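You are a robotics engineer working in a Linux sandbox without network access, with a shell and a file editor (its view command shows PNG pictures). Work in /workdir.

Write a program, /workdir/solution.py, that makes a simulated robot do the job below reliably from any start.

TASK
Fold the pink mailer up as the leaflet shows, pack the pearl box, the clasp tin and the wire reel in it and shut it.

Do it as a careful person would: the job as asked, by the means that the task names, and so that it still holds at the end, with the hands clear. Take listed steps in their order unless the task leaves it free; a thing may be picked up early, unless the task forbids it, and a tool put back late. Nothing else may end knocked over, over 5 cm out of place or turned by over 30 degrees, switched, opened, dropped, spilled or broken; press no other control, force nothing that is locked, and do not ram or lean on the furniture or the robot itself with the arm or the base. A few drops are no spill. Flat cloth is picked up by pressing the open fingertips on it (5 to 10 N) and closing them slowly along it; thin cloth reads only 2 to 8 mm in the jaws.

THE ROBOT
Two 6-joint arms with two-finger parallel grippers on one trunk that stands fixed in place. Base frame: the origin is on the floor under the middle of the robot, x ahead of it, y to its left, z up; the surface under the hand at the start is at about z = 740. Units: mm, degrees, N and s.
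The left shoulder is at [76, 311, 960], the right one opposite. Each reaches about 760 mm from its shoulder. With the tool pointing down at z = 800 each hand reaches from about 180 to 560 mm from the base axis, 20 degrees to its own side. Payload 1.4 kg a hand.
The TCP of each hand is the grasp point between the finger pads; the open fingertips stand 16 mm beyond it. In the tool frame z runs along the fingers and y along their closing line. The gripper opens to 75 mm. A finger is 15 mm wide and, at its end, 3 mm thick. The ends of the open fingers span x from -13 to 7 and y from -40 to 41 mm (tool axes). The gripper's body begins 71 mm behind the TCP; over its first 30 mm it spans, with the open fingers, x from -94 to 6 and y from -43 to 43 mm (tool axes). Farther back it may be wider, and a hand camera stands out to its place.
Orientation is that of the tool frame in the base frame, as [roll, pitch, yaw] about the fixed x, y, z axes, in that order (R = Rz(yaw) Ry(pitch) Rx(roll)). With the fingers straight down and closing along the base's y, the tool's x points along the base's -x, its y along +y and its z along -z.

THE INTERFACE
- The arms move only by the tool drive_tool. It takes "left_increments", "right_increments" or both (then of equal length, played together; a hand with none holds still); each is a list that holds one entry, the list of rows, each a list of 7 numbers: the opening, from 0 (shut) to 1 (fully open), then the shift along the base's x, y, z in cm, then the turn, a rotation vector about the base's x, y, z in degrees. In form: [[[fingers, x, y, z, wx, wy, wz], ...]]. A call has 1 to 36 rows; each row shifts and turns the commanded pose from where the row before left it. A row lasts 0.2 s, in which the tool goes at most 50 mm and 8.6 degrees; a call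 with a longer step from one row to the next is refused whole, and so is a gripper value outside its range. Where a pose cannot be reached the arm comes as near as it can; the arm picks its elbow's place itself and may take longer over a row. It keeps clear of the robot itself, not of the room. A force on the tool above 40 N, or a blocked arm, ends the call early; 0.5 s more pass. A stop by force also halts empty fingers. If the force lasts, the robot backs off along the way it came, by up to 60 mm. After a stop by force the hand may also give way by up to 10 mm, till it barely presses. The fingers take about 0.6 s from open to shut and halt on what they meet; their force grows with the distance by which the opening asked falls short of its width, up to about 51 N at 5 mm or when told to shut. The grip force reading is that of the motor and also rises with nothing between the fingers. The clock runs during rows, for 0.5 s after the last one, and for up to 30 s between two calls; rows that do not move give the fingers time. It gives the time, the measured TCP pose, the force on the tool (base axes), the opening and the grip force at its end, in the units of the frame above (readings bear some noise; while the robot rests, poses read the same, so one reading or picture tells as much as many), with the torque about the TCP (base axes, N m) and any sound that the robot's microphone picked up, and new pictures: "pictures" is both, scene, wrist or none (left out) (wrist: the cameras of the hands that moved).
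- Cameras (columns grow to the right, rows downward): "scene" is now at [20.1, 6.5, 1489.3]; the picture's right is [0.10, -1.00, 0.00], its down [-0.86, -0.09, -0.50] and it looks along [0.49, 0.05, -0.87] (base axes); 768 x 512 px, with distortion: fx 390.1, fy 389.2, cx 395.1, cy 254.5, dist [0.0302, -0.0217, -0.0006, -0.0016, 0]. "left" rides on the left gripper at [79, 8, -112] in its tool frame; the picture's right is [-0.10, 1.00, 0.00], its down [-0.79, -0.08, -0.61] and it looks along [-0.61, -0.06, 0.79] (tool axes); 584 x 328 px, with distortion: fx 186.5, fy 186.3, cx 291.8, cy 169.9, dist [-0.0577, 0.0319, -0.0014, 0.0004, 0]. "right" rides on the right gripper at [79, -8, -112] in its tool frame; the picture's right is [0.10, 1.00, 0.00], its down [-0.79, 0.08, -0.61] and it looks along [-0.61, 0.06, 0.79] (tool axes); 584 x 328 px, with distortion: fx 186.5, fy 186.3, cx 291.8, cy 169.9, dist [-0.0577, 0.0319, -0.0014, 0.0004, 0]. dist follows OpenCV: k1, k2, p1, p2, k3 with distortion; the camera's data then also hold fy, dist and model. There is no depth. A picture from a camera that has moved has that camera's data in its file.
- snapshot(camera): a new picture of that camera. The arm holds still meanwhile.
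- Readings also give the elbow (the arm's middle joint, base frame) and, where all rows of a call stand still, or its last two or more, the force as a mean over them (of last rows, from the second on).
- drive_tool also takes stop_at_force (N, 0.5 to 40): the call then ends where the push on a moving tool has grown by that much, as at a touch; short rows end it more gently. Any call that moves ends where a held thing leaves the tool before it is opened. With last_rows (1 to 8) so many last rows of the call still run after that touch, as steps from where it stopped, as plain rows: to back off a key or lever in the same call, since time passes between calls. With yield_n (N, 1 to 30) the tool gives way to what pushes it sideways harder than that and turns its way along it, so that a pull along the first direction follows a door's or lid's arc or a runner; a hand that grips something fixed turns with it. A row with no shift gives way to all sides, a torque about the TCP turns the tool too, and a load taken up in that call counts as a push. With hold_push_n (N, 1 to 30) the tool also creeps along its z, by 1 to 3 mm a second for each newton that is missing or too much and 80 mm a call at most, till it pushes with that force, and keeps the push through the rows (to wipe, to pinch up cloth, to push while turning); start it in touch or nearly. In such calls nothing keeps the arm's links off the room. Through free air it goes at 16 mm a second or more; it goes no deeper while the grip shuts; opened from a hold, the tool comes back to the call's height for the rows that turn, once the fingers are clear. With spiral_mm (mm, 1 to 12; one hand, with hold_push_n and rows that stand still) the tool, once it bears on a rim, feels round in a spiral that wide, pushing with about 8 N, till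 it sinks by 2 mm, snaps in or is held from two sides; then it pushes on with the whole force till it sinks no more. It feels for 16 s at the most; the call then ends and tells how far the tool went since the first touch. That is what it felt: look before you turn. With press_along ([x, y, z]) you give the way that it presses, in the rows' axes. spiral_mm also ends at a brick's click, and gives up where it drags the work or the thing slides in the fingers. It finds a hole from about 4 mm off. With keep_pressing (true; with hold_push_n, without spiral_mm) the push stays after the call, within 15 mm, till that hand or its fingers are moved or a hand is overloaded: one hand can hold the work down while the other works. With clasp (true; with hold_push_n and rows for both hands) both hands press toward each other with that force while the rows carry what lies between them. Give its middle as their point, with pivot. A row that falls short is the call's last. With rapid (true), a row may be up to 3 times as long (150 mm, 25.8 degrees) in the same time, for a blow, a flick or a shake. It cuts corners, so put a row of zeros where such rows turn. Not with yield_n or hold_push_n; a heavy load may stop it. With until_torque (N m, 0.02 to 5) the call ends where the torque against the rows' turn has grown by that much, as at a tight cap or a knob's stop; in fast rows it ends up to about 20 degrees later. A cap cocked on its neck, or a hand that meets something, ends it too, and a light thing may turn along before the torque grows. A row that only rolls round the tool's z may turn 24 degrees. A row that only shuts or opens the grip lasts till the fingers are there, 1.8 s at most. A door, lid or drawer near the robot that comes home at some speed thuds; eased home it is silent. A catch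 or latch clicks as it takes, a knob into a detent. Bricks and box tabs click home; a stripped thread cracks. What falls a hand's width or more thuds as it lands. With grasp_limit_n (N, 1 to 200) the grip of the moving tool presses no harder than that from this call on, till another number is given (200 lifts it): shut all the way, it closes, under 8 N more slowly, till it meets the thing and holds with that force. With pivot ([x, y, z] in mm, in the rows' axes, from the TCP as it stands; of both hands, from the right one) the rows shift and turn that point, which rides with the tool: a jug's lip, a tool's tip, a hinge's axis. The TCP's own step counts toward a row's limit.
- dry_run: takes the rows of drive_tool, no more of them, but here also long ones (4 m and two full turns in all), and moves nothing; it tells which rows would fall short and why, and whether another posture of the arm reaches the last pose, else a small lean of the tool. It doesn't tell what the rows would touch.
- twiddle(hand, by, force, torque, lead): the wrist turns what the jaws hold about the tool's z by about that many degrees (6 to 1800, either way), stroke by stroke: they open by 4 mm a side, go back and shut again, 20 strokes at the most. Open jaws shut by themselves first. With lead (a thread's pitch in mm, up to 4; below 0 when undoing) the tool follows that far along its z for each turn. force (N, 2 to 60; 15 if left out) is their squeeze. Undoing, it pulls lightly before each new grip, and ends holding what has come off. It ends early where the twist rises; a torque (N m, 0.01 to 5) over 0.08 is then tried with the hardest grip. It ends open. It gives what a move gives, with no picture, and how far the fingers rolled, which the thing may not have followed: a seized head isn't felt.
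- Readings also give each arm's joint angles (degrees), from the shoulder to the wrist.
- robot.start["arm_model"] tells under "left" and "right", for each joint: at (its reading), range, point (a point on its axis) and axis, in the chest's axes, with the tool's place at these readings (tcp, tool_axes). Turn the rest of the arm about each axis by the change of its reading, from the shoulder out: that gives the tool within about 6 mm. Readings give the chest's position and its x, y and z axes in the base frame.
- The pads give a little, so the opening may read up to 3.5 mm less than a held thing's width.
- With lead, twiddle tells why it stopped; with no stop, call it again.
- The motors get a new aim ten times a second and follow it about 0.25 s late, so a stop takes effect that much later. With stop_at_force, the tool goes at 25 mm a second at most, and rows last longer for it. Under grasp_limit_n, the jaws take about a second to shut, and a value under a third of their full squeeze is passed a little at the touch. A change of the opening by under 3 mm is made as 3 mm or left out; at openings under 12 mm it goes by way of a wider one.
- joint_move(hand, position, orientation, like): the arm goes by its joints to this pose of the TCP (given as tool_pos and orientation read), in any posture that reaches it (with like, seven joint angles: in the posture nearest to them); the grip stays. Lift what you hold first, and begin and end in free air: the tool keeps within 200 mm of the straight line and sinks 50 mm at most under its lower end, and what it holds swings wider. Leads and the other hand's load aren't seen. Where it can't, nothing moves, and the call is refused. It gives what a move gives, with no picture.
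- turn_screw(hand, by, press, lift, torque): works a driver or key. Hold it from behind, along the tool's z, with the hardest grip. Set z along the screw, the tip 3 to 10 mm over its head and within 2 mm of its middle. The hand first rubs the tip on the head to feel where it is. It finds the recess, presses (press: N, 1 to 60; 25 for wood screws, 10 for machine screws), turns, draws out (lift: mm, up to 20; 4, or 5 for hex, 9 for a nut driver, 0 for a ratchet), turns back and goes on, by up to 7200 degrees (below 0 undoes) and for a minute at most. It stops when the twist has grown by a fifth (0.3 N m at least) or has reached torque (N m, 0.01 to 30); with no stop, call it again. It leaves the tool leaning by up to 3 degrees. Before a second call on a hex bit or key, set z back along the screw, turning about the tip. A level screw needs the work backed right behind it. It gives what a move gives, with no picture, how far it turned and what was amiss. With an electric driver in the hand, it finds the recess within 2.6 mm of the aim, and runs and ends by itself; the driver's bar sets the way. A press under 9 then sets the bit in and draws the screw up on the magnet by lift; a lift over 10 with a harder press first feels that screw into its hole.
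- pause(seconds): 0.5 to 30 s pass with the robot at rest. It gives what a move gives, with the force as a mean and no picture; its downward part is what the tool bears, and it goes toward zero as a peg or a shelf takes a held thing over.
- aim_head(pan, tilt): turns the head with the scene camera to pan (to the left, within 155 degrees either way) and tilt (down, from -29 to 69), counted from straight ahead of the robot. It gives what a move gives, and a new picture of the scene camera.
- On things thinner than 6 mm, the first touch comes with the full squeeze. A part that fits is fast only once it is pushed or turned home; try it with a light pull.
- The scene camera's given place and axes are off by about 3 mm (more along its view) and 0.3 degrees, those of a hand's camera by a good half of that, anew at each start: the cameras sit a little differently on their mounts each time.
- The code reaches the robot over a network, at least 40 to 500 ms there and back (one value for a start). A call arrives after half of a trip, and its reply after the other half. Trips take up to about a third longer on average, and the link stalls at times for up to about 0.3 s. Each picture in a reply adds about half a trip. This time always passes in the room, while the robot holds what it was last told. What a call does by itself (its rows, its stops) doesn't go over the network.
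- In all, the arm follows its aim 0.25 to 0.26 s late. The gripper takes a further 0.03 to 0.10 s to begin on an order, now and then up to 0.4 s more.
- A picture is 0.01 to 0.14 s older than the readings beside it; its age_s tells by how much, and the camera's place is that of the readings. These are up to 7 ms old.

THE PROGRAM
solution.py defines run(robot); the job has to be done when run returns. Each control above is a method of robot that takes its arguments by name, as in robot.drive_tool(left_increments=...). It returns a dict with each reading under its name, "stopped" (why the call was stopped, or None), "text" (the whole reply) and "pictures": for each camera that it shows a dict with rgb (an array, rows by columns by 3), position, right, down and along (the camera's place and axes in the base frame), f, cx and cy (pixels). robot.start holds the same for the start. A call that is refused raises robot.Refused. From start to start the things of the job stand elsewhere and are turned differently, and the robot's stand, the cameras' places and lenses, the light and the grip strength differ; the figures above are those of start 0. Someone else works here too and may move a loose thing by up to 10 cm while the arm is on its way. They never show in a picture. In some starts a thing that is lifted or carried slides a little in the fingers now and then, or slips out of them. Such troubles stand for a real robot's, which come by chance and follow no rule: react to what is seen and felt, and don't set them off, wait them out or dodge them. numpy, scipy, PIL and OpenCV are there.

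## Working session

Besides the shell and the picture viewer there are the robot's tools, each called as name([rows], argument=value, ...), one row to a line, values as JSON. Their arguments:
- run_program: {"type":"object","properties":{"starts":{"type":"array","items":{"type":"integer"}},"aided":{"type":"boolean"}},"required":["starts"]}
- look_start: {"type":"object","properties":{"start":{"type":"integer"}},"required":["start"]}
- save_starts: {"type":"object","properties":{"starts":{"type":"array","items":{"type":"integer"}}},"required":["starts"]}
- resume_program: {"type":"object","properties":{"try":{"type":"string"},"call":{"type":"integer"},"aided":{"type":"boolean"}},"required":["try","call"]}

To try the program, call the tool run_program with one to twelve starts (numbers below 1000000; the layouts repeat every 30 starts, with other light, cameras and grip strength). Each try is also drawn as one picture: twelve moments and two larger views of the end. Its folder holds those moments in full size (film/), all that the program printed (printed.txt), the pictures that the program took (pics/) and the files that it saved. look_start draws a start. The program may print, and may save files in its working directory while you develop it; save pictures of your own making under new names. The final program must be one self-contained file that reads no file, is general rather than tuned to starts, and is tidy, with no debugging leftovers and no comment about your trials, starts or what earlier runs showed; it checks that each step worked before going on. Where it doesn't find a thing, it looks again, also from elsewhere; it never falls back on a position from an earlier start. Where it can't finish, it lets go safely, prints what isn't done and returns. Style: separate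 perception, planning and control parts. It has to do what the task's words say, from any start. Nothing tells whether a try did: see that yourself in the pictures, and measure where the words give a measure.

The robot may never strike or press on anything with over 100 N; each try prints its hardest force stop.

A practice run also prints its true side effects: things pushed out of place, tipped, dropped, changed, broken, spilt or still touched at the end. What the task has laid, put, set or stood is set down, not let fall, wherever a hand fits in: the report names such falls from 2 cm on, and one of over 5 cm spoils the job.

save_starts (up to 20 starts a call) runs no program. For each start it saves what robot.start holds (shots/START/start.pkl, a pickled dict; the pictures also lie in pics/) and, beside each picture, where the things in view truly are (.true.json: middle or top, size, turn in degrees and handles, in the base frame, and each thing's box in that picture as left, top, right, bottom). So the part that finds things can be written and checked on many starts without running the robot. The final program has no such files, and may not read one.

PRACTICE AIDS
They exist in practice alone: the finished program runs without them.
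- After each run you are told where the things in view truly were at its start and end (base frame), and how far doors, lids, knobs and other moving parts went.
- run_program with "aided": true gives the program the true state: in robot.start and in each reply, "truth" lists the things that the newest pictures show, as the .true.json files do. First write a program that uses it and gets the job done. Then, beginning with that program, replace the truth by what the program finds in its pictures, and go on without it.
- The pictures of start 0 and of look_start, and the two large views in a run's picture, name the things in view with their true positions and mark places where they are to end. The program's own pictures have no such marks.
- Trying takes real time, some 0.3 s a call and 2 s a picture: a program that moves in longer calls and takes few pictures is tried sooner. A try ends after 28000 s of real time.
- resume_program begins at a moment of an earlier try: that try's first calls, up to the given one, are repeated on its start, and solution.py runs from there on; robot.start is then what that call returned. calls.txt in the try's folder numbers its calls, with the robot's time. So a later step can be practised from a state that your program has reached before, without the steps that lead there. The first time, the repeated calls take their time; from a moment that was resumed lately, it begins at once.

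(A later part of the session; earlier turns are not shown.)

```bash
cd /workdir && cat src/e_planning.py
```

```text
# ======================================================================================
# Planning: goals for the fingertips, in the mailer's frame unless said otherwise
# ======================================================================================

@dataclass
class Goal:
    """Where the fingertips are to be, how far apart, and the force that they are to exert.

    The force acts at `contact`, a point in the frame of the fingertips.
    """
    pose: Pose
    gap: float = 0.0
    force: np.ndarray = field(default_factory=lambda: np.zeros(3))
    contact: np.ndarray = field(default_factory=lambda: np.zeros(3))

    def towards(self, other, share):
        return Goal(self.pose.towards(other.pose, share), other.gap,
                    self.force + share * (other.force - self.force),
                    self.contact + share * (other.contact - self.contact))

    def seen_from(self, frame):
        """This goal, given in a frame, in the coordinates that the frame is given in."""
        return replace(self, pose=frame @ self.pose, force=frame.R @ self.force)

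    def shifted(self, x=0.0, y=0.0, z=0.0):
        return Goal(self.pose.shifted(vec(x, y, z)), self.gap)

    def backed(self, distance):
        return self.shifted(*-distance * self.pose.R[:, 2])

    def opened(self, gap):
        return Goal(self.pose, gap)

    def pushing(self, force):
        return replace(self, force=force)


def slant(side, azimuth, elevation, roll=0.0):
    """Tool orientation for work on the mailer.

    The fingers point towards the lid at azimuth 0 and inward from the hand's own side at 90,
    and elevation tips them down. At roll 0 the jaws close level, with the camera underneath.
    """
    ahead = vec(-SIGN[side] * sin(azimuth), cos(azimuth), 0)
    beside = vec(-SIGN[side] * cos(azimuth), -sin(azimuth), 0)
    below = -ahead * sin(elevation) - EZ * cos(elevation)
    return tool_axes(ahead * cos(elevation) - EZ * sin(elevation), below * cos(roll) + beside * sin(roll))


def reach(side, outward, y, z, *angles):
    """A goal so far out on the hand's own side, with the tool slanted by the angles."""
    return Goal(Pose(vec(SIGN[side] * outward, y, z), slant(side, *angles)))


def bearing_down(axes, press, lean=0.1):
    """A downward force that leans a little along the fingers, so that they do not slide back."""
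    return press * (lean * unit(axes[:, 2] * vec(1, 1, 0)) - EZ)


def panel_pose(name, angles):
    return Mailer(None).folded(angles).placements()[name]


def crease_moment(name, angle, rest=0.0, set_share=0.6):
    """Moment (N mm) to hold a crease that rested at `rest` and takes a set as it is bent farther."""
    width = np.ptp(PANELS[name].outline @ PANELS[name].axis)
    return 0.026 * width * max(0, angle - max(rest, set_share * (angle - 12)))


# ---- Places to wait and to look from ------------------------------------------------

TIPPING_PLACE, WORK_PLACE, SHUTTING_PLACE = on_table(425, -25, -110), on_table(440, 0, -90), on_table(428, 0, -90)
FIRST_VIEWS = [(250, 100, 180, 35, 25, -70), (150, -40, 120, 35, 75, -80),
               (240, -100, 200, 85, 30, 95), (130, 0, 120, 105, 85, 100)]
CLOSE_VIEWS = [(130, 40, 60, 40, 70, -90), (130, 60, 100, 105, 55, 20), (200, -100, 110, 90, 30, 55),
               (150, -30, 160, 15, 25, -50), (140, -120, 120, 0, 85, 45)]


def clear_of_table(side):
    """In the robot's frame: high up and out of the scene camera's way."""
    return Goal(Pose(vec(255, -470 * SIGN[side], 985), tool_axes(-EZ, -EX)))


def gate(side):
    """In the robot's frame: beside the standing lid, with the hand camera on the box."""
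    return reach(side, 200, -50, 190, 75, 45).seen_from(WORK_PLACE)


def viewpoint(side, view):
    """In the robot's frame: a pose from which the hand camera sees the flat blank."""
    return reach(side, *view).opened(FULL_GAP).seen_from(on_table(410, 0, -90))


# ---- Sliding the blank on the table -------------------------------------------------

SLIDE_SPOTS = [(f"{side} {name}", vec(SIGN[side] * x, y, CARD)) for side in SIDES for name, x, y in
               (("front ear", 120, -88), ("back ear", 120, 88), ("lid wing", 110, 185),
                ("outer wall", 130, -20), ("outer wall", 130, 0), ("outer wall", 130, 20))]


def square_place(table):
    """Where the blank lies for lifting its front wall and side walls."""
    return on_table(max(395, table.edge + 80), 0, -90)


def lifting_place(table):
    """Where the right hand can take the lid by its wing."""
    return on_table(max(400, table.edge + 112), -85, -128)


def short_of_leaflet(mailer, frame, table):
    """The frame, drawn towards the robot as far as the mailer needs to stay clear of the leaflet."""
    return frame.shifted(-EX * max(0, mailer.placed(frame).corners()[:, 0].max() - table.leaflet + 16))


def slide_frames(mailer, target, table, share=1.0, count=6):
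    """The mailer's frames along a share of its way to a target."""
    middle, start = vec(0, 50, 0), mailer.frame
    frames = [start]
    for s in np.linspace(0, share, count)[1:]:
        R = start.towards(target, s).R
        frame = Pose((1 - s) * start.apply(middle) + s * target.apply(middle) - R @ middle, R)
        frames.append(short_of_leaflet(mailer, frame, table))
    return frames


def heading_from(model, point):
    return np.degrees(np.arctan2(point[1] - model.foot[1], point[0] - model.foot[0]))


def pointing(heading, elevation):
    ahead = vec(cos(heading), sin(heading), 0)
    return tool_axes(ahead * cos(elevation) - EZ * sin(elevation), -ahead)


def ease(model, pose):
    """How comfortably an arm takes a pose: clear of its joint limits and of the robot's trunk."""
    q = model.joints(pose)
    nearest = min(pose.apply(vec(76, 0, -127))[0], model.chain(q)[0][4][0])
    return min(model.margin(pose), q[2] - 40, (nearest - 180) / 3)


def slide_tracks(model, spots, frames, table, elevations):
    """The tracks that one hand can follow with a spot of the blank, as (elevation, poses)."""
    for spot in spots:
        points = np.array([frame.apply(spot) for frame in frames])
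        if max(table.edge + 28, 280) < points[:, 0].min() and points[:, 0].max() < table.leaflet - 90:
            for elevation in elevations:
                poses = [Pose(p, pointing(heading_from(model, points.mean(0)), elevation)) for p in points]
                if min(ease(model, pose) for pose in poses) > 12:
                    yield elevation, poses
                    break


def plan_slide(models, mailer, target, table):
    """In the robot's frame: poses of two fingertips that drag the blank as far as they can, or None."""
    poses = mailer.placements()
    spots = [spot for name, spot in SLIDE_SPOTS if poses[name].apply(spot)[2] < 3 * CARD]
    elevations = (88, 80, 72, 64) if mailer.angles["back wall"] < 65 else (56, 62, 50)
    for share in (1, 0.8, 0.65, 0.5, 0.4, 0.3, 0.2):
        frames = slide_frames(mailer, target, table, share)
        pairs = [(min(left_elevation, right_elevation) + 0.1 * min(np.linalg.norm(left[0].p - right[0].p), 300),
                  {LEFT: left, RIGHT: right})
                 for (left_elevation, left), (right_elevation, right)
                 in product(*(list(slide_tracks(models[side], spots, frames, table, elevations))
                              for side in SIDES))
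                 if min(a.p[1] - b.p[1] for a, b in zip(left, right)) > 170]
        if pairs:
            return max(pairs, key=lambda pair: pair[0])[1]
    return None


def dragging(poses, press=5.0, friction=0.7):
    """Goals that come down on the first pose and pull the card through the others."""
    ways = np.gradient([pose.p for pose in poses], axis=0)
    pulls = [press * (friction * way / max(np.linalg.norm(way), 1.5) - EZ) for way in ways]
    return [Goal(poses[0]).shifted(z=-1), Goal(poses[0], 0, -press * EZ)] + [
        Goal(pose, 0, pull) for pose, pull in zip(poses, pulls)]


# ---- Raising a flat flap ------------------------------------------------------------

class Pinch:
    """One fingertip bears on the card behind a crease, and the other swings the flap's edge up."""

    PRESS, PULL, SQUEEZE, BEHIND, SWING = 20.0, 5.0, 11, 7.0, (8, 16, 25, 34, 44)

    def __init__(self, side, name, spot, azimuth, elevation):
        self.side, self.name, self.panel = side, name, PANELS[name]
        self.span = self.panel.length + self.BEHIND
        self.gap = min(FULL_GAP, self.span + 8)
        middle = vec(*spot, 0) + self.panel.outward * (self.gap / 2 - self.BEHIND)
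        self.upright = Goal(Pose(middle, slant(side, azimuth, elevation)), self.gap)
        self.inner = EY * np.sign(self.upright.pose.R[:, 1] @ -self.panel.outward)
        self.force = bearing_down(self.upright.pose.R, self.PRESS, 0.15)

    def start(self, inward=0.0):
        """The open jaws on the table, tilted so that the outer fingertip is sure to touch it."""
        pose = self.upright.pose.shifted(-inward * self.panel.outward)
        return Goal(pose.turned(-4 * self.panel.axis, pose.p), self.gap)

    def landed(self, start):
        return replace(start, force=self.force - 0.6 * self.PULL * self.panel.outward,
                       contact=0.33 * self.inner * self.gap)

    def swung(self, landed, angle, width, load=1.0, share=1.0):
        """The jaws turned about the inner fingertip, from the pose in which they have landed."""
        R, finger = turn(self.panel.axis * angle) @ landed.R, self.inner * width / 2
        pose = Pose(landed.apply(self.inner * self.gap / 2) - R @ finger, R)
        return Goal(pose, self.panel.length - 14, load * (self.force - self.PULL * self.panel.outward), share * finger)

    def release(self, landed, width, gap):
        eased = self.swung(landed, 0.7 * self.SWING[-1], width, 0.25)
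        free = eased.opened(gap)
        return [eased, free, free.shifted(z=3), free.backed(30).shifted(z=8),
                self.upright.opened(gap).shifted(z=75)]


FRONT_PINCH = Pinch(RIGHT, "front wall", (40, -56.5), 90, 65)
WING_PINCH = Pinch(RIGHT, "right lid wing", (87, 190), 0, 50)
HEM_PINCHES = [Pinch(side, side + " inner wall", (168.1 * SIGN[side], 0), 0, 68) for side in SIDES]


# ---- Holding the base down ----------------------------------------------------------

@dataclass
class Hold:
    """A hand's hold on the mailer, and the way by which it comes and goes."""
    side: str
    goal: Goal
    way: list


def floor_hold(side, outward, y, angles, way):
    """Shut fingertips that press on the base; the way is given as offsets from them."""
    spot = reach(side, outward, y, CARD, *angles)
    return Hold(side, spot.pushing(bearing_down(spot.pose.R, 15)),
                [spot.shifted(SIGN[side] * out, back, up) for out, back, up in way + [(0, 0, 6)]])


LIFT_HOLD = floor_hold(LEFT, -15, -12, (5, 53, -85), [(0, -15, 77)])
BACK_HOLD = floor_hold(LEFT, 0, -14, (12, 35, 90), [(0, 0, 77)])
FRONT_HOLD = floor_hold(LEFT, 78, 25, (77, 51, -25), [(40, -25, 110), (5, -5, 50)])
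SIDE_HOLDS = {side: floor_hold(side, 58, -9, (14, 62, 12), [(10, -30, 110), (0, -5, 50)]) for side in SIDES}


def bracing(hold, push):
    """The holding hand's goal while the other one pushes: it takes up what friction does not."""
    level, down = push.force * vec(1, 1, 0), max(0, -push.force[2])
    size = max(np.linalg.norm(level), 1e-6)
    return hold.goal.pushing(hold.goal.force * max(0.65, 1 - down / 30)
                             - 0.8 * level * max(0, size - 0.35 * down) / size)


# ---- Back and front walls -----------------------------------------------------------

def lifting(wall, wing=None, gap=0.0, rest=None):
    """The right jaws on the lid's wing, which they bend back flat as they raise the back wall.

    They push through the lid's crease, so that only the wall's crease is bent.
    """
    wing = np.interp(wall, (0, 50, 102), (33, 12, -15)) if wing is None else wing
    poses = Mailer(None).folded({"back wall": wall, "right lid wing": wing}).placements()
    jaws = poses["right lid wing"] @ Pose(vec(121, 188, 0),
                                          tool_axes(-vec(cos(20), sin(20), 0), vec(sin(20), -cos(20), 0)))
    moment = 0 if rest is None else crease_moment("back wall", wall + 8, rest) + 25 * cos(wall)
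    return Goal(jaws, gap, poses["lid"].R[:, 2] * moment / WALL,
                jaws.inverse().apply(poses["lid"].apply(vec(50, HALF_DEPTH + WALL, 0))))


def behind_back_wall(angle, rest):
    """The fingertip on the outer face of the back wall, turned so as to meet it end on at last."""
    def at(*values):
        return np.interp(angle, (40, 62, 90, 105, 120, 135, 150), values)

    axes = slant(RIGHT, at(82, 92, 110, 119, 126, 134, 141), at(21, 21, 23, 28, 36, 46, 55), 90)
    wall = panel_pose("back wall", {"back wall": angle})
    moment = (crease_moment("back wall", angle, rest, 0.55) + 25 * cos(angle) * (angle > rest)
              + 18 * max(0, angle - 140))
    return Goal(Pose(wall.apply(vec(70, HALF_DEPTH + 55, -4)), axes), 0, wall.R[:, 2] * moment / 55)


def way_behind_back_wall(angle):
    """From the side, through the notch between the ear and the lid's wing."""
    wall, goal = panel_pose("back wall", {"back wall": angle}), behind_back_wall(min(angle, 72), angle)
    return [Goal(Pose(wall.apply(vec(outward, HALF_DEPTH + radius, -behind)), goal.pose.R))
            for outward, radius, behind in ((185, 80, 12), (125, 70, 21), (70, 55, 17))]


def on_front_edge(angle, rest):
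    """The finger's flank under the edge of the front wall, which clings to it as it goes up."""
    wall = panel_pose("front wall", {"front wall": angle})
    edge = wall.apply(vec(-32, -HALF_DEPTH - WALL, -1.5))
    force = (np.interp(angle, (35, 60), (1.5, 0)) * EY
             + wall.R[:, 2] * crease_moment("front wall", angle, rest) / WALL)
    return Goal(Pose(edge + vec(0, 1, -min(14, edge[2] - 7.5)), slant(RIGHT, 52, 47, -62)), 0,
                force - 0.25 * force[1] * EX)


def under_front_wall(angle, rest):
    """The fingertip on the outer face of the front wall, turned so as to meet it end on."""
    def at(*values):
        return np.interp(angle, (45, 75, 100, 150), values)

    wall = panel_pose("front wall", {"front wall": angle})
    point = wall.apply(vec(-33, -HALF_DEPTH - at(44, 48, 50, 50), -at(13, 6, 3, 3)))
    axes = slant(RIGHT, at(45, 32, 28, 28), at(38, 29, 26, 38), at(0, 10, 20, 35))
    force = wall.R[:, 2] * (crease_moment("front wall", angle, rest) + 25 * max(0, angle - 137)) / 50
    return Goal(Pose(point, axes), 0, force - 0.25 * force[1] * EX)


def behind_ear(side, end, wall, angle, rest=0.0):
    name, stages = f"{side} {end} ear", (0, 45, 90, 120, 152)
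    first, last = {BACK: (vec(88, 36, 60), vec(12, 42, 10)), FRONT: (vec(35, 42, -15), vec(88, 46, 5))}[end]
    ear = panel_pose(name, {end + " wall": wall, name: angle})
    height = np.interp(angle, stages, (10, 15, 24, 17, 10))
    force = ear.R[:, 2] * crease_moment(name, angle, rest) / 43
    force[2] += 0 if rest else np.interp(angle, stages, (0, 0.4, 0, -1.2, -1.8))
    return Goal(Pose(ear.apply(vec(SIGN[side] * 138, END_SIGN[end] * (HALF_DEPTH + height), -5)),
                     slant(side, *first + (last - first) * np.clip(angle / 152, 0, 1))), 0, force)


def righting(side, end, angle):
    """A fingertip on the outside of the front wall, or of the lid above the back wall."""
    outward, radius, angles = {BACK: (112, 125, (84, 36)), FRONT: (70, 45, (35, 48, -10))}[end]
    wall = panel_pose(end + " wall", {end + " wall": angle})
    point = wall.apply(vec(SIGN[side] * outward, END_SIGN[end] * (HALF_DEPTH + radius), -5))
    return Goal(Pose(point, slant(side, *angles)), 0, wall.R[:, 2] * 40 / radius * (angle > 85))


def before_wing(side, angle):
    """A fingertip on the inner face of a wing of the standing lid."""
    wing = panel_pose(side + " lid wing", {"back wall": 87, side + " lid wing": angle})
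    return Goal(Pose(wing.apply(vec(SIGN[side] * 127, 181.5, 5)), slant(side, 35, 40)))


# ---- Side walls ---------------------------------------------------------------------

# Outer wall's angle, angle of the two creases beyond it, the inner fingertip's distance from
# the last crease, gap, elevation, lean towards the lid, and the force outward and upward.
ROLL_STAGES = np.array([
    (8, 24, 45, 0, 30, 0, 0, 0.4), (30, 37, 43, 0, 28, 0, -0.5, 0.2), (50, 44, 38, 0, 24, 4, -0.8, 0),
    (53, 46, 36, 15, 23, 5, -0.8, 0), (55, 48, 36, 30, 22, 6, -0.8, 0), (58, 51, 36, 45, 21, 7, -0.9, 0),
    (60, 54, 37, 58, 20, 8, -1, -0.3), (70, 75, 39, 58, 32, 18, -1.2, -1), (78, 100, 42, 54, 60, 30, -1.2, -1.5),
    (85, 125, 44, 48, 81, 30, -1.5, -2), (88, 138, 46, 42, 86, 30, -1.8, -2.3), (89, 150, 48, 35, 89, 30, -2, -2.5),
    (90, 166, 48, 22, 90, 30, -1, -2)])


def rolling(side, outer, bend, distance, gap, elevation, lean, outward, upward):
    """The jaws astride a side wall as it is rolled over its ears."""
    s, top = SIGN[side], max(0, bend - 18 * max(0, 1 - bend / 70)) / 2
    inner = panel_pose(side + " inner wall",
                       {side + " outer wall": outer, side + " wall top": top, side + " inner wall": bend - top})
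    axes = turn(EX * lean) @ slant(side, np.interp(elevation, (30, 70), (78, 90)), elevation, 90)
    across = axes[:, 1] * np.sign(axes[:, 1] @ vec(-s * sin(elevation), 0, cos(elevation)))
    point = inner.apply(vec(s * (168.1 + distance), -8, -CARD / 2))
    return Goal(Pose(point - across * gap / 2, axes), gap, vec(s * outward, 0, upward))


def rolled(side, gap):
    return rolling(side, 90, 180, 45, 10, 90, 30, 0, 0).opened(gap)


def plan_roll(side, outer, bend):
    """The way to a side wall that stands at these angles, and the goals that roll it up from there."""
    if outer + bend < 110:
        way = [reach(side, outward, -8, z, 78, 30, 90) for outward, z in ((255, 70), (245, 8))]
        goals = [reach(side, 217, -8, 8, 78, 30, 90)] + [rolling(side, *stage) for stage in ROLL_STAGES]
    else:
        totals, total = ROLL_STAGES[:, :2].sum(1), max(152, outer + bend - 25)
        distance, gap, elevation, lean = (np.interp(total, totals, column) for column in ROLL_STAGES.T[2:6])
        entry = rolling(side, outer, bend - 25, distance, gap + 8, elevation, lean, 0, 0)
        way = [entry.backed(65), entry]
        goals = [rolling(side, *stage) for stage in ROLL_STAGES[totals > total + 8]]
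    return way, goals + [rolled(side, 20)]


def locked_side(side):
    return {f"{side} {name}": angle for name, angle in
            (("back ear", 90), ("front ear", 90), ("outer wall", 90), ("wall top", 81), ("inner wall", 98))}


# ---- The lid ------------------------------------------------------------------------

TRAY = {"back wall": 88, "front wall": 88, **locked_side(LEFT), **locked_side(RIGHT)}


def lid_lean(mailer):
    """How far the lid is lowered, as if the back wall stood as it does in TRAY."""
    return mailer.angles["lid"] + mailer.angles["back wall"] - TRAY["back wall"]


def lid_poses(lean, tuck=0.0, wing=88.0):
    angles = {"lid": lean, "tuck": tuck, "left lid wing": wing, "right lid wing": wing}
    return Mailer(None).folded({**TRAY, **angles}).placements()


def front_wall_grip(side, gap=0.0):
    return reach(side, 38, -57, 40, 90, 55).opened(gap)


def curling(lean, tuck, gap=0.0, loaded=False):
    """The right jaws on the tuck's corner."""
    poses = lid_poses(lean, tuck)
    lid = poses["lid"]
    jaws = poses["tuck"] @ Pose(vec(62, 267, 0), tool_axes(-vec(sin(68), cos(68), 0), vec(-cos(68), sin(68), 0)))
    moment = 4.3 * (tuck - 0.6 * max(0, tuck - 12)) - 4.5 * (lean + 0.6 * max(0, -lean - 12))
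    return Goal(jaws, gap, -lid.R[:, 2] * moment / 109.5 * loaded, jaws.inverse().apply(lid.apply(vec(10, 229, 0))))


def wing_grip(side, wing, lean, gap=0.0, down=0.0):
    s = SIGN[side]
    jaws = Pose(vec(s * 127, 193.5, 0), tool_axes(vec(-s, -1, 0), vec(s, -1, 0)))
    return Goal(lid_poses(lean, wing=wing)[side + " lid wing"] @ jaws, gap, -down * EZ)


def on_ridge(lean, tuck, down=0.0):
    """The right fingertips on the tuck, just beyond its crease."""
    point = lid_poses(lean, tuck)["tuck"].apply(vec(15, 237, -CARD / 2))
    return Goal(Pose(point + 3 * EZ, slant(RIGHT, 85, 56)), 0, -down * EZ)


def astride_ridge(lean, tuck, down=0.0, wide=False):
    """The right jaws across the tuck's crease, one on the tuck and one on the lid."""
    poses = lid_poses(lean, tuck)
    front = poses["tuck"].apply(vec(10, 270, -CARD / 2))
    span = poses["lid"].apply(vec(10, 173, -CARD / 2)) - front
    gap, tilt = (74, -10) if wide else (np.linalg.norm(span), np.degrees(np.arctan2(span[2], span[1])))
    axes = turn(EX * tilt) @ slant(RIGHT, 90, 60)
    return Goal(Pose(front + vec(0, cos(tilt), sin(tilt)) * gap / 2 - 2 * axes[:, 2], axes), gap, -down * EZ)


def tucking(lean, tuck):
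    """The jaws curl the tuck in behind the front wall while they lower the lid."""
    return [astride_ridge(lean + 3, tuck + 10, 1, True), astride_ridge(44, 86, 2, True)] + [
        astride_ridge(*stage) for stage in ((48, 94, 2.5), (50, 106, 3.5), (51, 120, 4), (59, 120, 4), (66, 117, 4))]


def on_lid(lean, down=0.0):
    point = lid_poses(lean)["lid"].apply(vec(0, 211.5, -CARD / 2))
    return Goal(Pose(point + 3 * EZ, slant(RIGHT, 70, 68)), 0, -down * EZ)


# ---- The things to be packed --------------------------------------------------------

OPEN_GAP = 68.0


@dataclass
class Grasp:
    """In the robot's frame: a way to take an item, and how awkward it is."""
    pose: Pose
    elevation: float
    cost: float


def around_item(spot, axes, floor):
    """The fingertips' pose when the jaws are round the middle of an item."""
    return Pose(vec(spot[0], spot[1], floor + ITEM_HEIGHT / 2) + 5 * axes[:, 2], axes)


def packing_elevation(item):
    return 74 if item.round else 57


def plan_grasp(model, item, elevations=(90, 82, 74, 66, 57, 50, 45), leans=(0, -6, 6, -12, 12)):
    """The easiest grasp of an item as it lies, or None. The jaws square up a box that is askew."""
    if item.round:
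        turns = [(heading_from(model, item.pose.p) + by, 0.05 * abs(by)) for by in range(-90, 91, 30)]
    else:
        turns = [(yaw_of(item.pose) + end + by, 0.9 * abs(by)) for end in (0, 180) for by in range(-24, 25, 12)]
    grasps = []
    for (heading, cost), elevation, lean in product(turns, elevations, leans):
        axes = turn(lean * vec(cos(heading), sin(heading), 0)) @ pointing(heading, elevation)
        pose = around_item(item.pose.p, axes, TABLE_Z + 0.45 * abs(lean))
        room = 8 + min(ease(model, pose), ease(model, pose.shifted(60 * EZ)))
        if room > 0:
            cost += 2 * abs(lean) + 0.1 * abs(elevation - 70) + 2 * max(0, 15 - room)
            grasps.append(Grasp(pose, elevation, cost))
    return min(grasps, key=lambda grasp: grasp.cost, default=None)


def plan_packing_grasp(model, item):
    """A grasp that leaves the item level when the hand reaches into the box."""
    return plan_grasp(model, item, [packing_elevation(item)], [0])


def packing_hands(items):
    """The round things go to one end of the box each, and the other one between them."""
    round_ones = sorted((item for item in items if item.round), key=lambda item: -item.pose.p[1])
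    return {**{item.name: LEFT if item.pose.p[1] > 0 else RIGHT for item in items},
            **{item.name: side for item, side in zip(round_ones, SIDES)}}


def packing_way(side, item):
    """The way into the box, past the standing lid, down to the item's place."""
    if item.round:
        axes = turn(EX * 11) @ slant(side, 90, packing_elevation(item))
        place = around_item((SIGN[side] * (item.width / 2 + 29), 2), axes, CARD + 4.4)
    else:
        place = around_item((0, 5), slant(side, 0, packing_elevation(item)), CARD)
    return [Goal(place).shifted(SIGN[side] * outward - place.p[0] * (outward > 0), y, z) for outward, y, z in
            ((250, -40, 60), (160, -35, 85), (0, -25, 85), (0, -6, 55), (0, 0, 18), (0, 0, 1))]


def working_area(mailer, table):
    """In the robot's frame: the part of the table that the mailer or a hand will sweep."""
    frames = slide_frames(mailer, square_place(table), table, count=16) + [lifting_place(table), WORK_PLACE]
    points = [mailer.placed(frame).corners() for frame in frames]
    points.append(WORK_PLACE.apply(list(product((-365, 365), (-150, 110), [0]))))
    return cv2.convexHull(np.vstack(points)[:, :2].astype(np.float32))


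def room_from(area, point):
    return -cv2.pointPolygonTest(area, (float(point[0]), float(point[1])), True)


def plan_parking(model, item, others, area, table):
    """In the robot's frame: the best spot outside the working area to set an item down, or None."""
    spots = []
    for spot in table_grid(np.arange(280, 620, 20.0), np.arange(-560, 561, 20.0)).reshape(-1, 3):
        room = min([room_from(area, spot) - 55] + [np.linalg.norm(spot - other.pose.p) - 95 for other in others])
        if room > 0 and table.holds(spot, 45):
            pose = around_item(spot, pointing(heading_from(model, spot), packing_elevation(item)), TABLE_Z)
            comfort = min(ease(model, pose), ease(model, pose.shifted(60 * EZ)))
            if comfort > 4:
                spots.append((np.linalg.norm(spot - item.pose.p) - 8 * min(comfort, 16) - min(room, 25), spot))
    return min(spots, key=lambda entry: entry[0])[1] if spots else None
```

```bash
cd /workdir && cat src/f_control.py src/c_mailer.py
```

```text
# ======================================================================================
# Control
# ======================================================================================

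class Hand:
    """State of one arm: what it was last told and what it last read."""

    MOST_LAG, MOST_TWIST = 90.0, 17.0    # aimed farther off than this, an arm counts as blocked

    def __init__(self, side, reply):
        self.side = side
        self.model = ArmModel(side)
        self.read(reply)
        self.aim, self.trim = self.q.copy(), np.zeros(6)
        self.goal = Goal(self.tip, self.gap)

    def read(self, reply):
        orientation = Rotation.from_euler("xyz", reply[self.side + "_orientation"], degrees=True)
        self.tcp = Pose(vec(*reply[self.side + "_tool_pos"]), orientation.as_matrix())
        self.q = self.model.read_joints(self.tcp)
        self.gap = min(reply[self.side + "_finger_gap"], FULL_GAP)
        self.force = -vec(*reply[self.side + "_force"])
        self.torque = -1000 * vec(*reply[self.side + "_wrist_torque"])

    @property
    def tip(self):
        return self.model.tip(self.q - UNSEEN_FLEX * (self.aim - self.q))

    def forget_aim(self, loaded=False):
        """After a stop the arm is aimed where it stands; after falling short, where its load shows."""
        slopes = self.model.jacobian(self.q, self.tcp.p)
        wind_up = (np.degrees(slopes[:3].T @ self.force) + slopes[3:].T @ self.torque) / JOINT_STIFFNESS
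        self.aim, self.trim = self.q + wind_up * loaded, np.zeros(6)
        self.goal = Goal(self.tip, self.goal.gap)

    def strain(self, q, aim):
        """The lag of an arm at q behind an aim, as a share of what is allowed."""
        lag = self.model.read_tcp(q).inverse() @ self.model.read_tcp(aim)
        return max(np.linalg.norm(lag.p) / self.MOST_LAG, np.linalg.norm(turn_vector(lag.R)) / self.MOST_TWIST)

    def aim_for(self, goal):
        q = self.model.joints(goal.pose)
        wind_up = (1 + UNSEEN_FLEX) * self.model.wind_up(q, goal.force, goal.pose.apply(goal.contact))
        return np.clip(q + wind_up / max(1.0, self.strain(q, q + wind_up)), JOINT_LOW + 2, JOINT_HIGH - 2)


class Motion:
    """Moves the two soft arms along goals for their true fingertips."""

    ROW_TIME, MAX_ROWS = 0.2, 36

    def __init__(self, robot):
        self.robot = robot
        self.hands = {side: Hand(side, robot.start) for side in SIDES}
        self.reply, self.clicks = robot.start, 0

    def __getitem__(self, side):
        return self.hands[side]

    def _rows(self, hand, aims):
        """Rows of drive_tool that lead through these (joint aim, gap) pairs."""
        rows, before = [], hand.model.read_tcp(hand.aim)
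        for q, gap in aims:
            after = hand.model.read_tcp(q)
            shift, spin = after.p - before.p, turn_vector(after.R @ before.R.T)
            parts = int(max(np.linalg.norm(shift) / 48, np.linalg.norm(spin) / 8.4)) + 1
            rows += [[float(v) for v in (gap / FULL_GAP, *shift / parts / 10, *spin / parts)]] * parts
            before = after
        return rows

    def _play(self, aims, rest=0, **options):
        rows = {side: self._rows(self[side], aims[side]) for side in aims}
        count = max(len(r) for r in rows.values()) + rest
        for side, r in rows.items():
            r += [[r[-1][0]] + [0.0] * 6] * (count - len(r))
            self[side].aim = aims[side][-1][0]
        for first in range(0, count, self.MAX_ROWS):
            self.reply = self.robot.drive_tool(
                **{side + "_increments": [r[first:first + self.MAX_ROWS]] for side, r in rows.items()},
                **options)
            for hand in self.hands.values():
                hand.read(self.reply)
            self.clicks += (self.reply.get("heard") or "").count("click")
            stopped = self.reply["stopped"]
            halted = [side for side in SIDES if stopped or side + " hand out of reach" in self.reply["text"]]
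            for side in halted:
                self[side].forget_aim(loaded=not stopped)
            if halted:
                raise Setback(stopped or "a pose is out of reach")

    def move(self, paths, speed=120.0, rest=0, keep_trim=False, **options):
        """Leads the hands along straight lines through lists of goals, in step with each other."""
        aims = {side: [] for side in paths}
        for index in range(max(len(goals) for goals in paths.values())):
            legs = {side: (self[side].goal, goals[min(index, len(goals) - 1)])
                    for side, goals in paths.items()}
            length = max(max(np.linalg.norm(b.pose.p - a.pose.p),
                             3 * np.linalg.norm(turn_vector(b.pose.R @ a.pose.R.T)),
                             3 * np.linalg.norm(b.force - a.force)) for a, b in legs.values())
            count = int(length / (speed * self.ROW_TIME)) + 1
            for side, (a, b) in legs.items():
                aims[side] += [(self[side].aim_for(a.towards(b, (k + 1) / count)), b.gap)
                               for k in range(count)]
                self[side].goal = b
        for side, path in aims.items():
            hand, old_trim = self[side], self[side].trim
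            if not keep_trim:
                last_leg = path[-1][0] - (path[-3][0] if len(path) > 2 else hand.aim - old_trim)
                hand.trim = JOINT_FRICTION * np.tanh(last_leg / 0.5)
            aims[side] = [(q + old_trim + (hand.trim - old_trim) * (k + 1) / len(path), gap)
                          for k, (q, gap) in enumerate(path)]
        self._play(aims, rest, **options)

    def travel(self, goals, **options):
        """Takes the hands through free air to one goal each, joint by joint."""
        for _ in range(3):
            self._swing(goals, **options)
            astray = [side for side in goals if np.abs(self[side].aim - self[side].q).max() > 1.2]
            for side in astray:
                self[side].forget_aim()
            if not astray:
                return

    def _swing(self, goals, **options):
        ends = {side: self[side].aim_for(goal) for side, goal in goals.items()}
        count = int(max(np.linalg.norm((ends[side] - self[side].aim) * vec(1.4, 1.4, 1.3, 1.2, 1, 1))
                        for side in goals) / 7) + 2
        shares = np.linspace(0, 1, count + 1)[1:]
        shares = (shares + shares ** 2 * (3 - 2 * shares)) / 2
        aims = {}
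        for side, goal in goals.items():
            hand, way = self[side], ends[side] - self[side].aim
            hand.goal, hand.trim = goal, JOINT_FRICTION * np.tanh(way / 0.5)
            aims[side] = [(hand.aim + s * (way + hand.trim), goal.gap) for s in shares]
        self._play(aims, **options)

    def settle(self, *sides, tolerance=1.2, tries=3, ignore=None):
        """Trims the aims till the fingertips are at their goals, but for the direction `ignore`."""
        for _ in range(tries):
            aims = {}
            for side in sides:
                hand = self[side]
                tip, goal = hand.tip, hand.goal.pose
                miss, twist = goal.p - tip.p, turn_vector(goal.R @ tip.R.T)
                if ignore is not None:
                    miss = miss - ignore * (miss @ ignore)
                step = hand.model.joints(Pose(tip.p + miss, goal.R)) - hand.model.joints(tip)
                step /= max(1.0, np.abs(step).max() / 4)
                if (max(np.linalg.norm(miss), np.linalg.norm(twist)) > tolerance
                        and hand.strain(hand.q, hand.aim + step) < 1.06):
                    hand.trim = hand.trim + step
                    aims[side] = [(hand.aim + step / 2, hand.goal.gap), (hand.aim + step, hand.goal.gap)]
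            if not aims:
                return
            self._play(aims)

    def land(self, side, goal):
        """Goes the last bit from where the hand truly is, making up for its sag."""
        hand = self[side]
        hand.goal = replace(hand.goal, pose=hand.tip)
        hand.trim = hand.aim - hand.aim_for(hand.goal)
        self.move({side: [goal]}, speed=30, keep_trim=True)

    def set_gap(self, gaps, limit=None):
        """Opens or shuts the fingers where the hands stand, and waits for them."""
        for side, gap in gaps.items():
            self[side].goal = replace(self[side].goal, gap=gap)
        options = {} if limit is None else {"grasp_limit_n": limit}
        self._play({side: [(self[side].aim, gap)] for side, gap in gaps.items()}, rest=3, **options)


class Hands:
    """Both hands at work on the mailer, with goals given in its frame."""

    STUCK = 22.0

    def __init__(self, motion):
        self.motion, self.frame, self.hold = motion, WORK_PLACE, None

    def tip(self, side):
        return self.frame.inverse() @ self.motion[side].tip

    def move_both(self, paths, **options):
        self.motion.move({side: [goal.seen_from(self.frame) for goal in goals]
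                          for side, goals in paths.items()}, **options)

    def move(self, side, goals, **options):
        self.move_both({side: goals}, **options)

    def travel(self, goals):
        self.motion.travel({side: goal.seen_from(self.frame) for side, goal in goals.items()})

    def approach(self, side, way, tolerance=2.0):
        """Travels to the first goal of a way and follows the rest of it."""
        self.travel({side: way[0]})
        self.move(side, way[1:])
        self.motion.settle(side, tolerance=tolerance)

    def rest(self, place, sides=SIDES):
        """Takes to their resting places those hands that are not there yet."""
        goals = {side: place(side) for side in sides
                 if np.linalg.norm(self.motion[side].tip.p - place(side).pose.p) > 20}
        if goals:
            self.motion.travel(goals)

    def bear_on(self, side, goal):
        """Touches down gently before it presses with the goal's force."""
        self.move(side, [goal.pushing(2 * unit(goal.force))], speed=30, keep_trim=True)
        self.move(side, [goal], speed=70, keep_trim=True)

    def press_down(self, hold):
        """Lands the hand that hovers at the start of the hold's way."""
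        self.move(hold.side, hold.way[1:])
        self.motion.settle(hold.side, tolerance=2)
        self.hold = hold
        self.bear_on(hold.side, hold.goal)

    def push(self, goals, **options):
        """Moves the free hand, with the holding one braced against its force, unless it sticks."""
        holder, side = self.hold.side, OTHER[self.hold.side]
        for part in np.array_split(goals, (len(goals) + 2) // 3):
            self.move_both({side: part, holder: [bracing(self.hold, goal) for goal in part]}, **options)
            if np.linalg.norm(self.tip(side).p - part[-1].pose.p) > self.STUCK:
                raise Setback("the card does not give way")

    def let_go(self):
        hold, self.hold = self.hold, None
        slack = Goal(Pose(self.tip(hold.side).p, hold.goal.pose.R))
        self.move(hold.side, [slack, slack.opened(hold.way[-1].gap)], speed=100, rest=2)
        self.move(hold.side, hold.way[::-1], speed=100)

    def withdraw(self):
        """After a setback: eases off, draws the hands back the way that they point, and rests them."""
        holder = self.hold and self.hold.side
        for side in sorted(SIDES, key=lambda s: s == holder):
            hand = self.motion[side]
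            slack = Goal(hand.tip, min(FULL_GAP, hand.gap + 14) * (hand.gap > 1))
            with suppress(Setback):
                if side == holder:
                    self.let_go()
                elif np.linalg.norm(slack.pose.p - self.frame.p) < 400:
                    self.motion.move({side: [slack]}, rest=2)
                    self.motion.move({side: [slack.backed(25).shifted(z=5), slack.backed(75).shifted(z=30)]})
            with suppress(Setback):
                self.rest(gate, [side])


# ======================================================================================
# Model of the mailer
# ======================================================================================

CARD = 3.0
HALF_WIDTH, HALF_DEPTH, WALL = 98.2, 56.5, 63.0
TABS = 2    # on each side wall
FRONT, BACK = "front", "back"
END_SIGN = {FRONT: -1, BACK: 1}


@dataclass
class Panel:
    """A panel of the flat blank: it hangs on its parent by a crease and reaches outward from it."""
    parent: str
    crease: np.ndarray
    outward: np.ndarray
    outline: np.ndarray

    @property
    def axis(self):
        return vec(self.outward[1], -self.outward[0], 0)

    @property
    def length(self):
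        return ((self.outline - self.crease) @ self.outward).max()


def blank_panels():
    def panel(parent, crease, outward, outline):
        return Panel(parent, vec(*crease, 0), outward, np.array([(x, y, 0.0) for x, y in outline]))

    def mirrored(half):
        return half + [(-x, y) for x, y in half[::-1]]

    notch = [(11.5 * sin(a), -119.5 + 11.5 * cos(a)) for a in (12, 38, 64, 90)]
    corner = [(60 + 22 * cos(a), 264 + 22 * sin(a)) for a in np.linspace(0, 90, 5)]
    ear = [(95, 59.5), (146.8, 59.5), (146.8, 102), (121, 117), (95, 117.8)]
    panels = {
        "base": panel(None, (0, 0), EY, mirrored([(98.2, -56.5), (98.2, 56.5)])),
        "front wall": panel("base", (0, -56.5), -EY, mirrored(notch + [(95, -119.5), (95, -56.5)])),
        "back wall": panel("base", (0, 56.5), EY, mirrored([(95, 56.5), (95, 119.5)])),
        "lid": panel("back wall", (0, 119.5), EY, mirrored([(87, 119.5), (87, 229)])),
        "tuck": panel("lid", (0, 229), EY, mirrored([(81, 229)] + corner))}
    for side, sign in SIGN.items():
        for name, parent, crease, outline in (
                ("front ear", "front wall", (95, -88), [(x, -y) for x, y in ear[::-1]]),
                ("back ear", "back wall", (95, 88), ear),
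                ("outer wall", "base", (98.2, 0),
                 [(98.2, -58.2), (161.2, -58.2), (161.2, 58.2), (98.2, 58.2)]),
                ("wall top", side + " outer wall", (161.2, 0),
                 [(161.2, -55.5), (168.1, -54.6), (168.1, 54.6), (161.2, 55.5)]),
                ("inner wall", side + " wall top", (168.1, 0),
                 [(168.1, -54.6), (229.7, -52), (229.7, 52), (168.1, 54.6)]),
                ("lid wing", "lid", (87, 190),
                 [(87, 122), (97, 124.5), (107, 130.3), (118, 140), (130, 154.5), (139.3, 170),
                  (139.3, 205.5), (87, 224)])):
            panels[f"{side} {name}"] = panel(parent, (sign * crease[0], crease[1]), sign * EX,
                                             [(sign * x, y) for x, y in outline[::sign]])
    return panels


PANELS = blank_panels()
CREASES = [name for name in PANELS if name != "base"]


@dataclass
class Mailer:
    """Where the mailer lies and how far each crease is folded."""
    frame: Pose
    angles: dict = field(default_factory=lambda: dict.fromkeys(CREASES, 0.0))

    def folded(self, angles):
        return Mailer(self.frame, {**self.angles, **angles})

    def placed(self, frame):
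        return Mailer(frame, self.angles)

    def placements(self):
        """For each panel, the pose that takes its middle plane from the blank to the mailer's frame."""
        poses = {"base": Pose(EZ * CARD / 2)}
        for name in CREASES:
            panel = PANELS[name]
            fold = Pose(np.zeros(3)).turned(panel.axis * self.angles[name], panel.crease)
            poses[name] = poses[panel.parent] @ fold
        return poses

    def corners(self):
        return self.frame.apply(np.vstack([pose.apply(PANELS[name].outline)
                                           for name, pose in self.placements().items()]))


ITEM_HEIGHT = 16.0


@dataclass
class Item:
    """A thing to be packed, the width at which it is gripped, and where it lies.

    Its colour reaches from its top down to the height `coloured_from`.
    """
    name: str
    footprint: np.ndarray
    width: float
    round: bool
    coloured_from: float
    pose: Pose = None

    def corners(self, pose=None):
        return (pose or self.pose).apply(np.vstack([self.footprint + EZ * z
                                                    for z in (self.coloured_from, ITEM_HEIGHT)]))


def things_to_pack():
    circle = np.array([(cos(a), sin(a), 0) for a in range(0, 360, 20)])
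    return [Item("pearl box", np.array(list(product((-35, 35), (-23, 23), [0.0]))), 46, False, 3),
            Item("clasp tin", 22 * circle, 44, True, 6), Item("wire reel", 24 * circle, 48, True, 13)]
```

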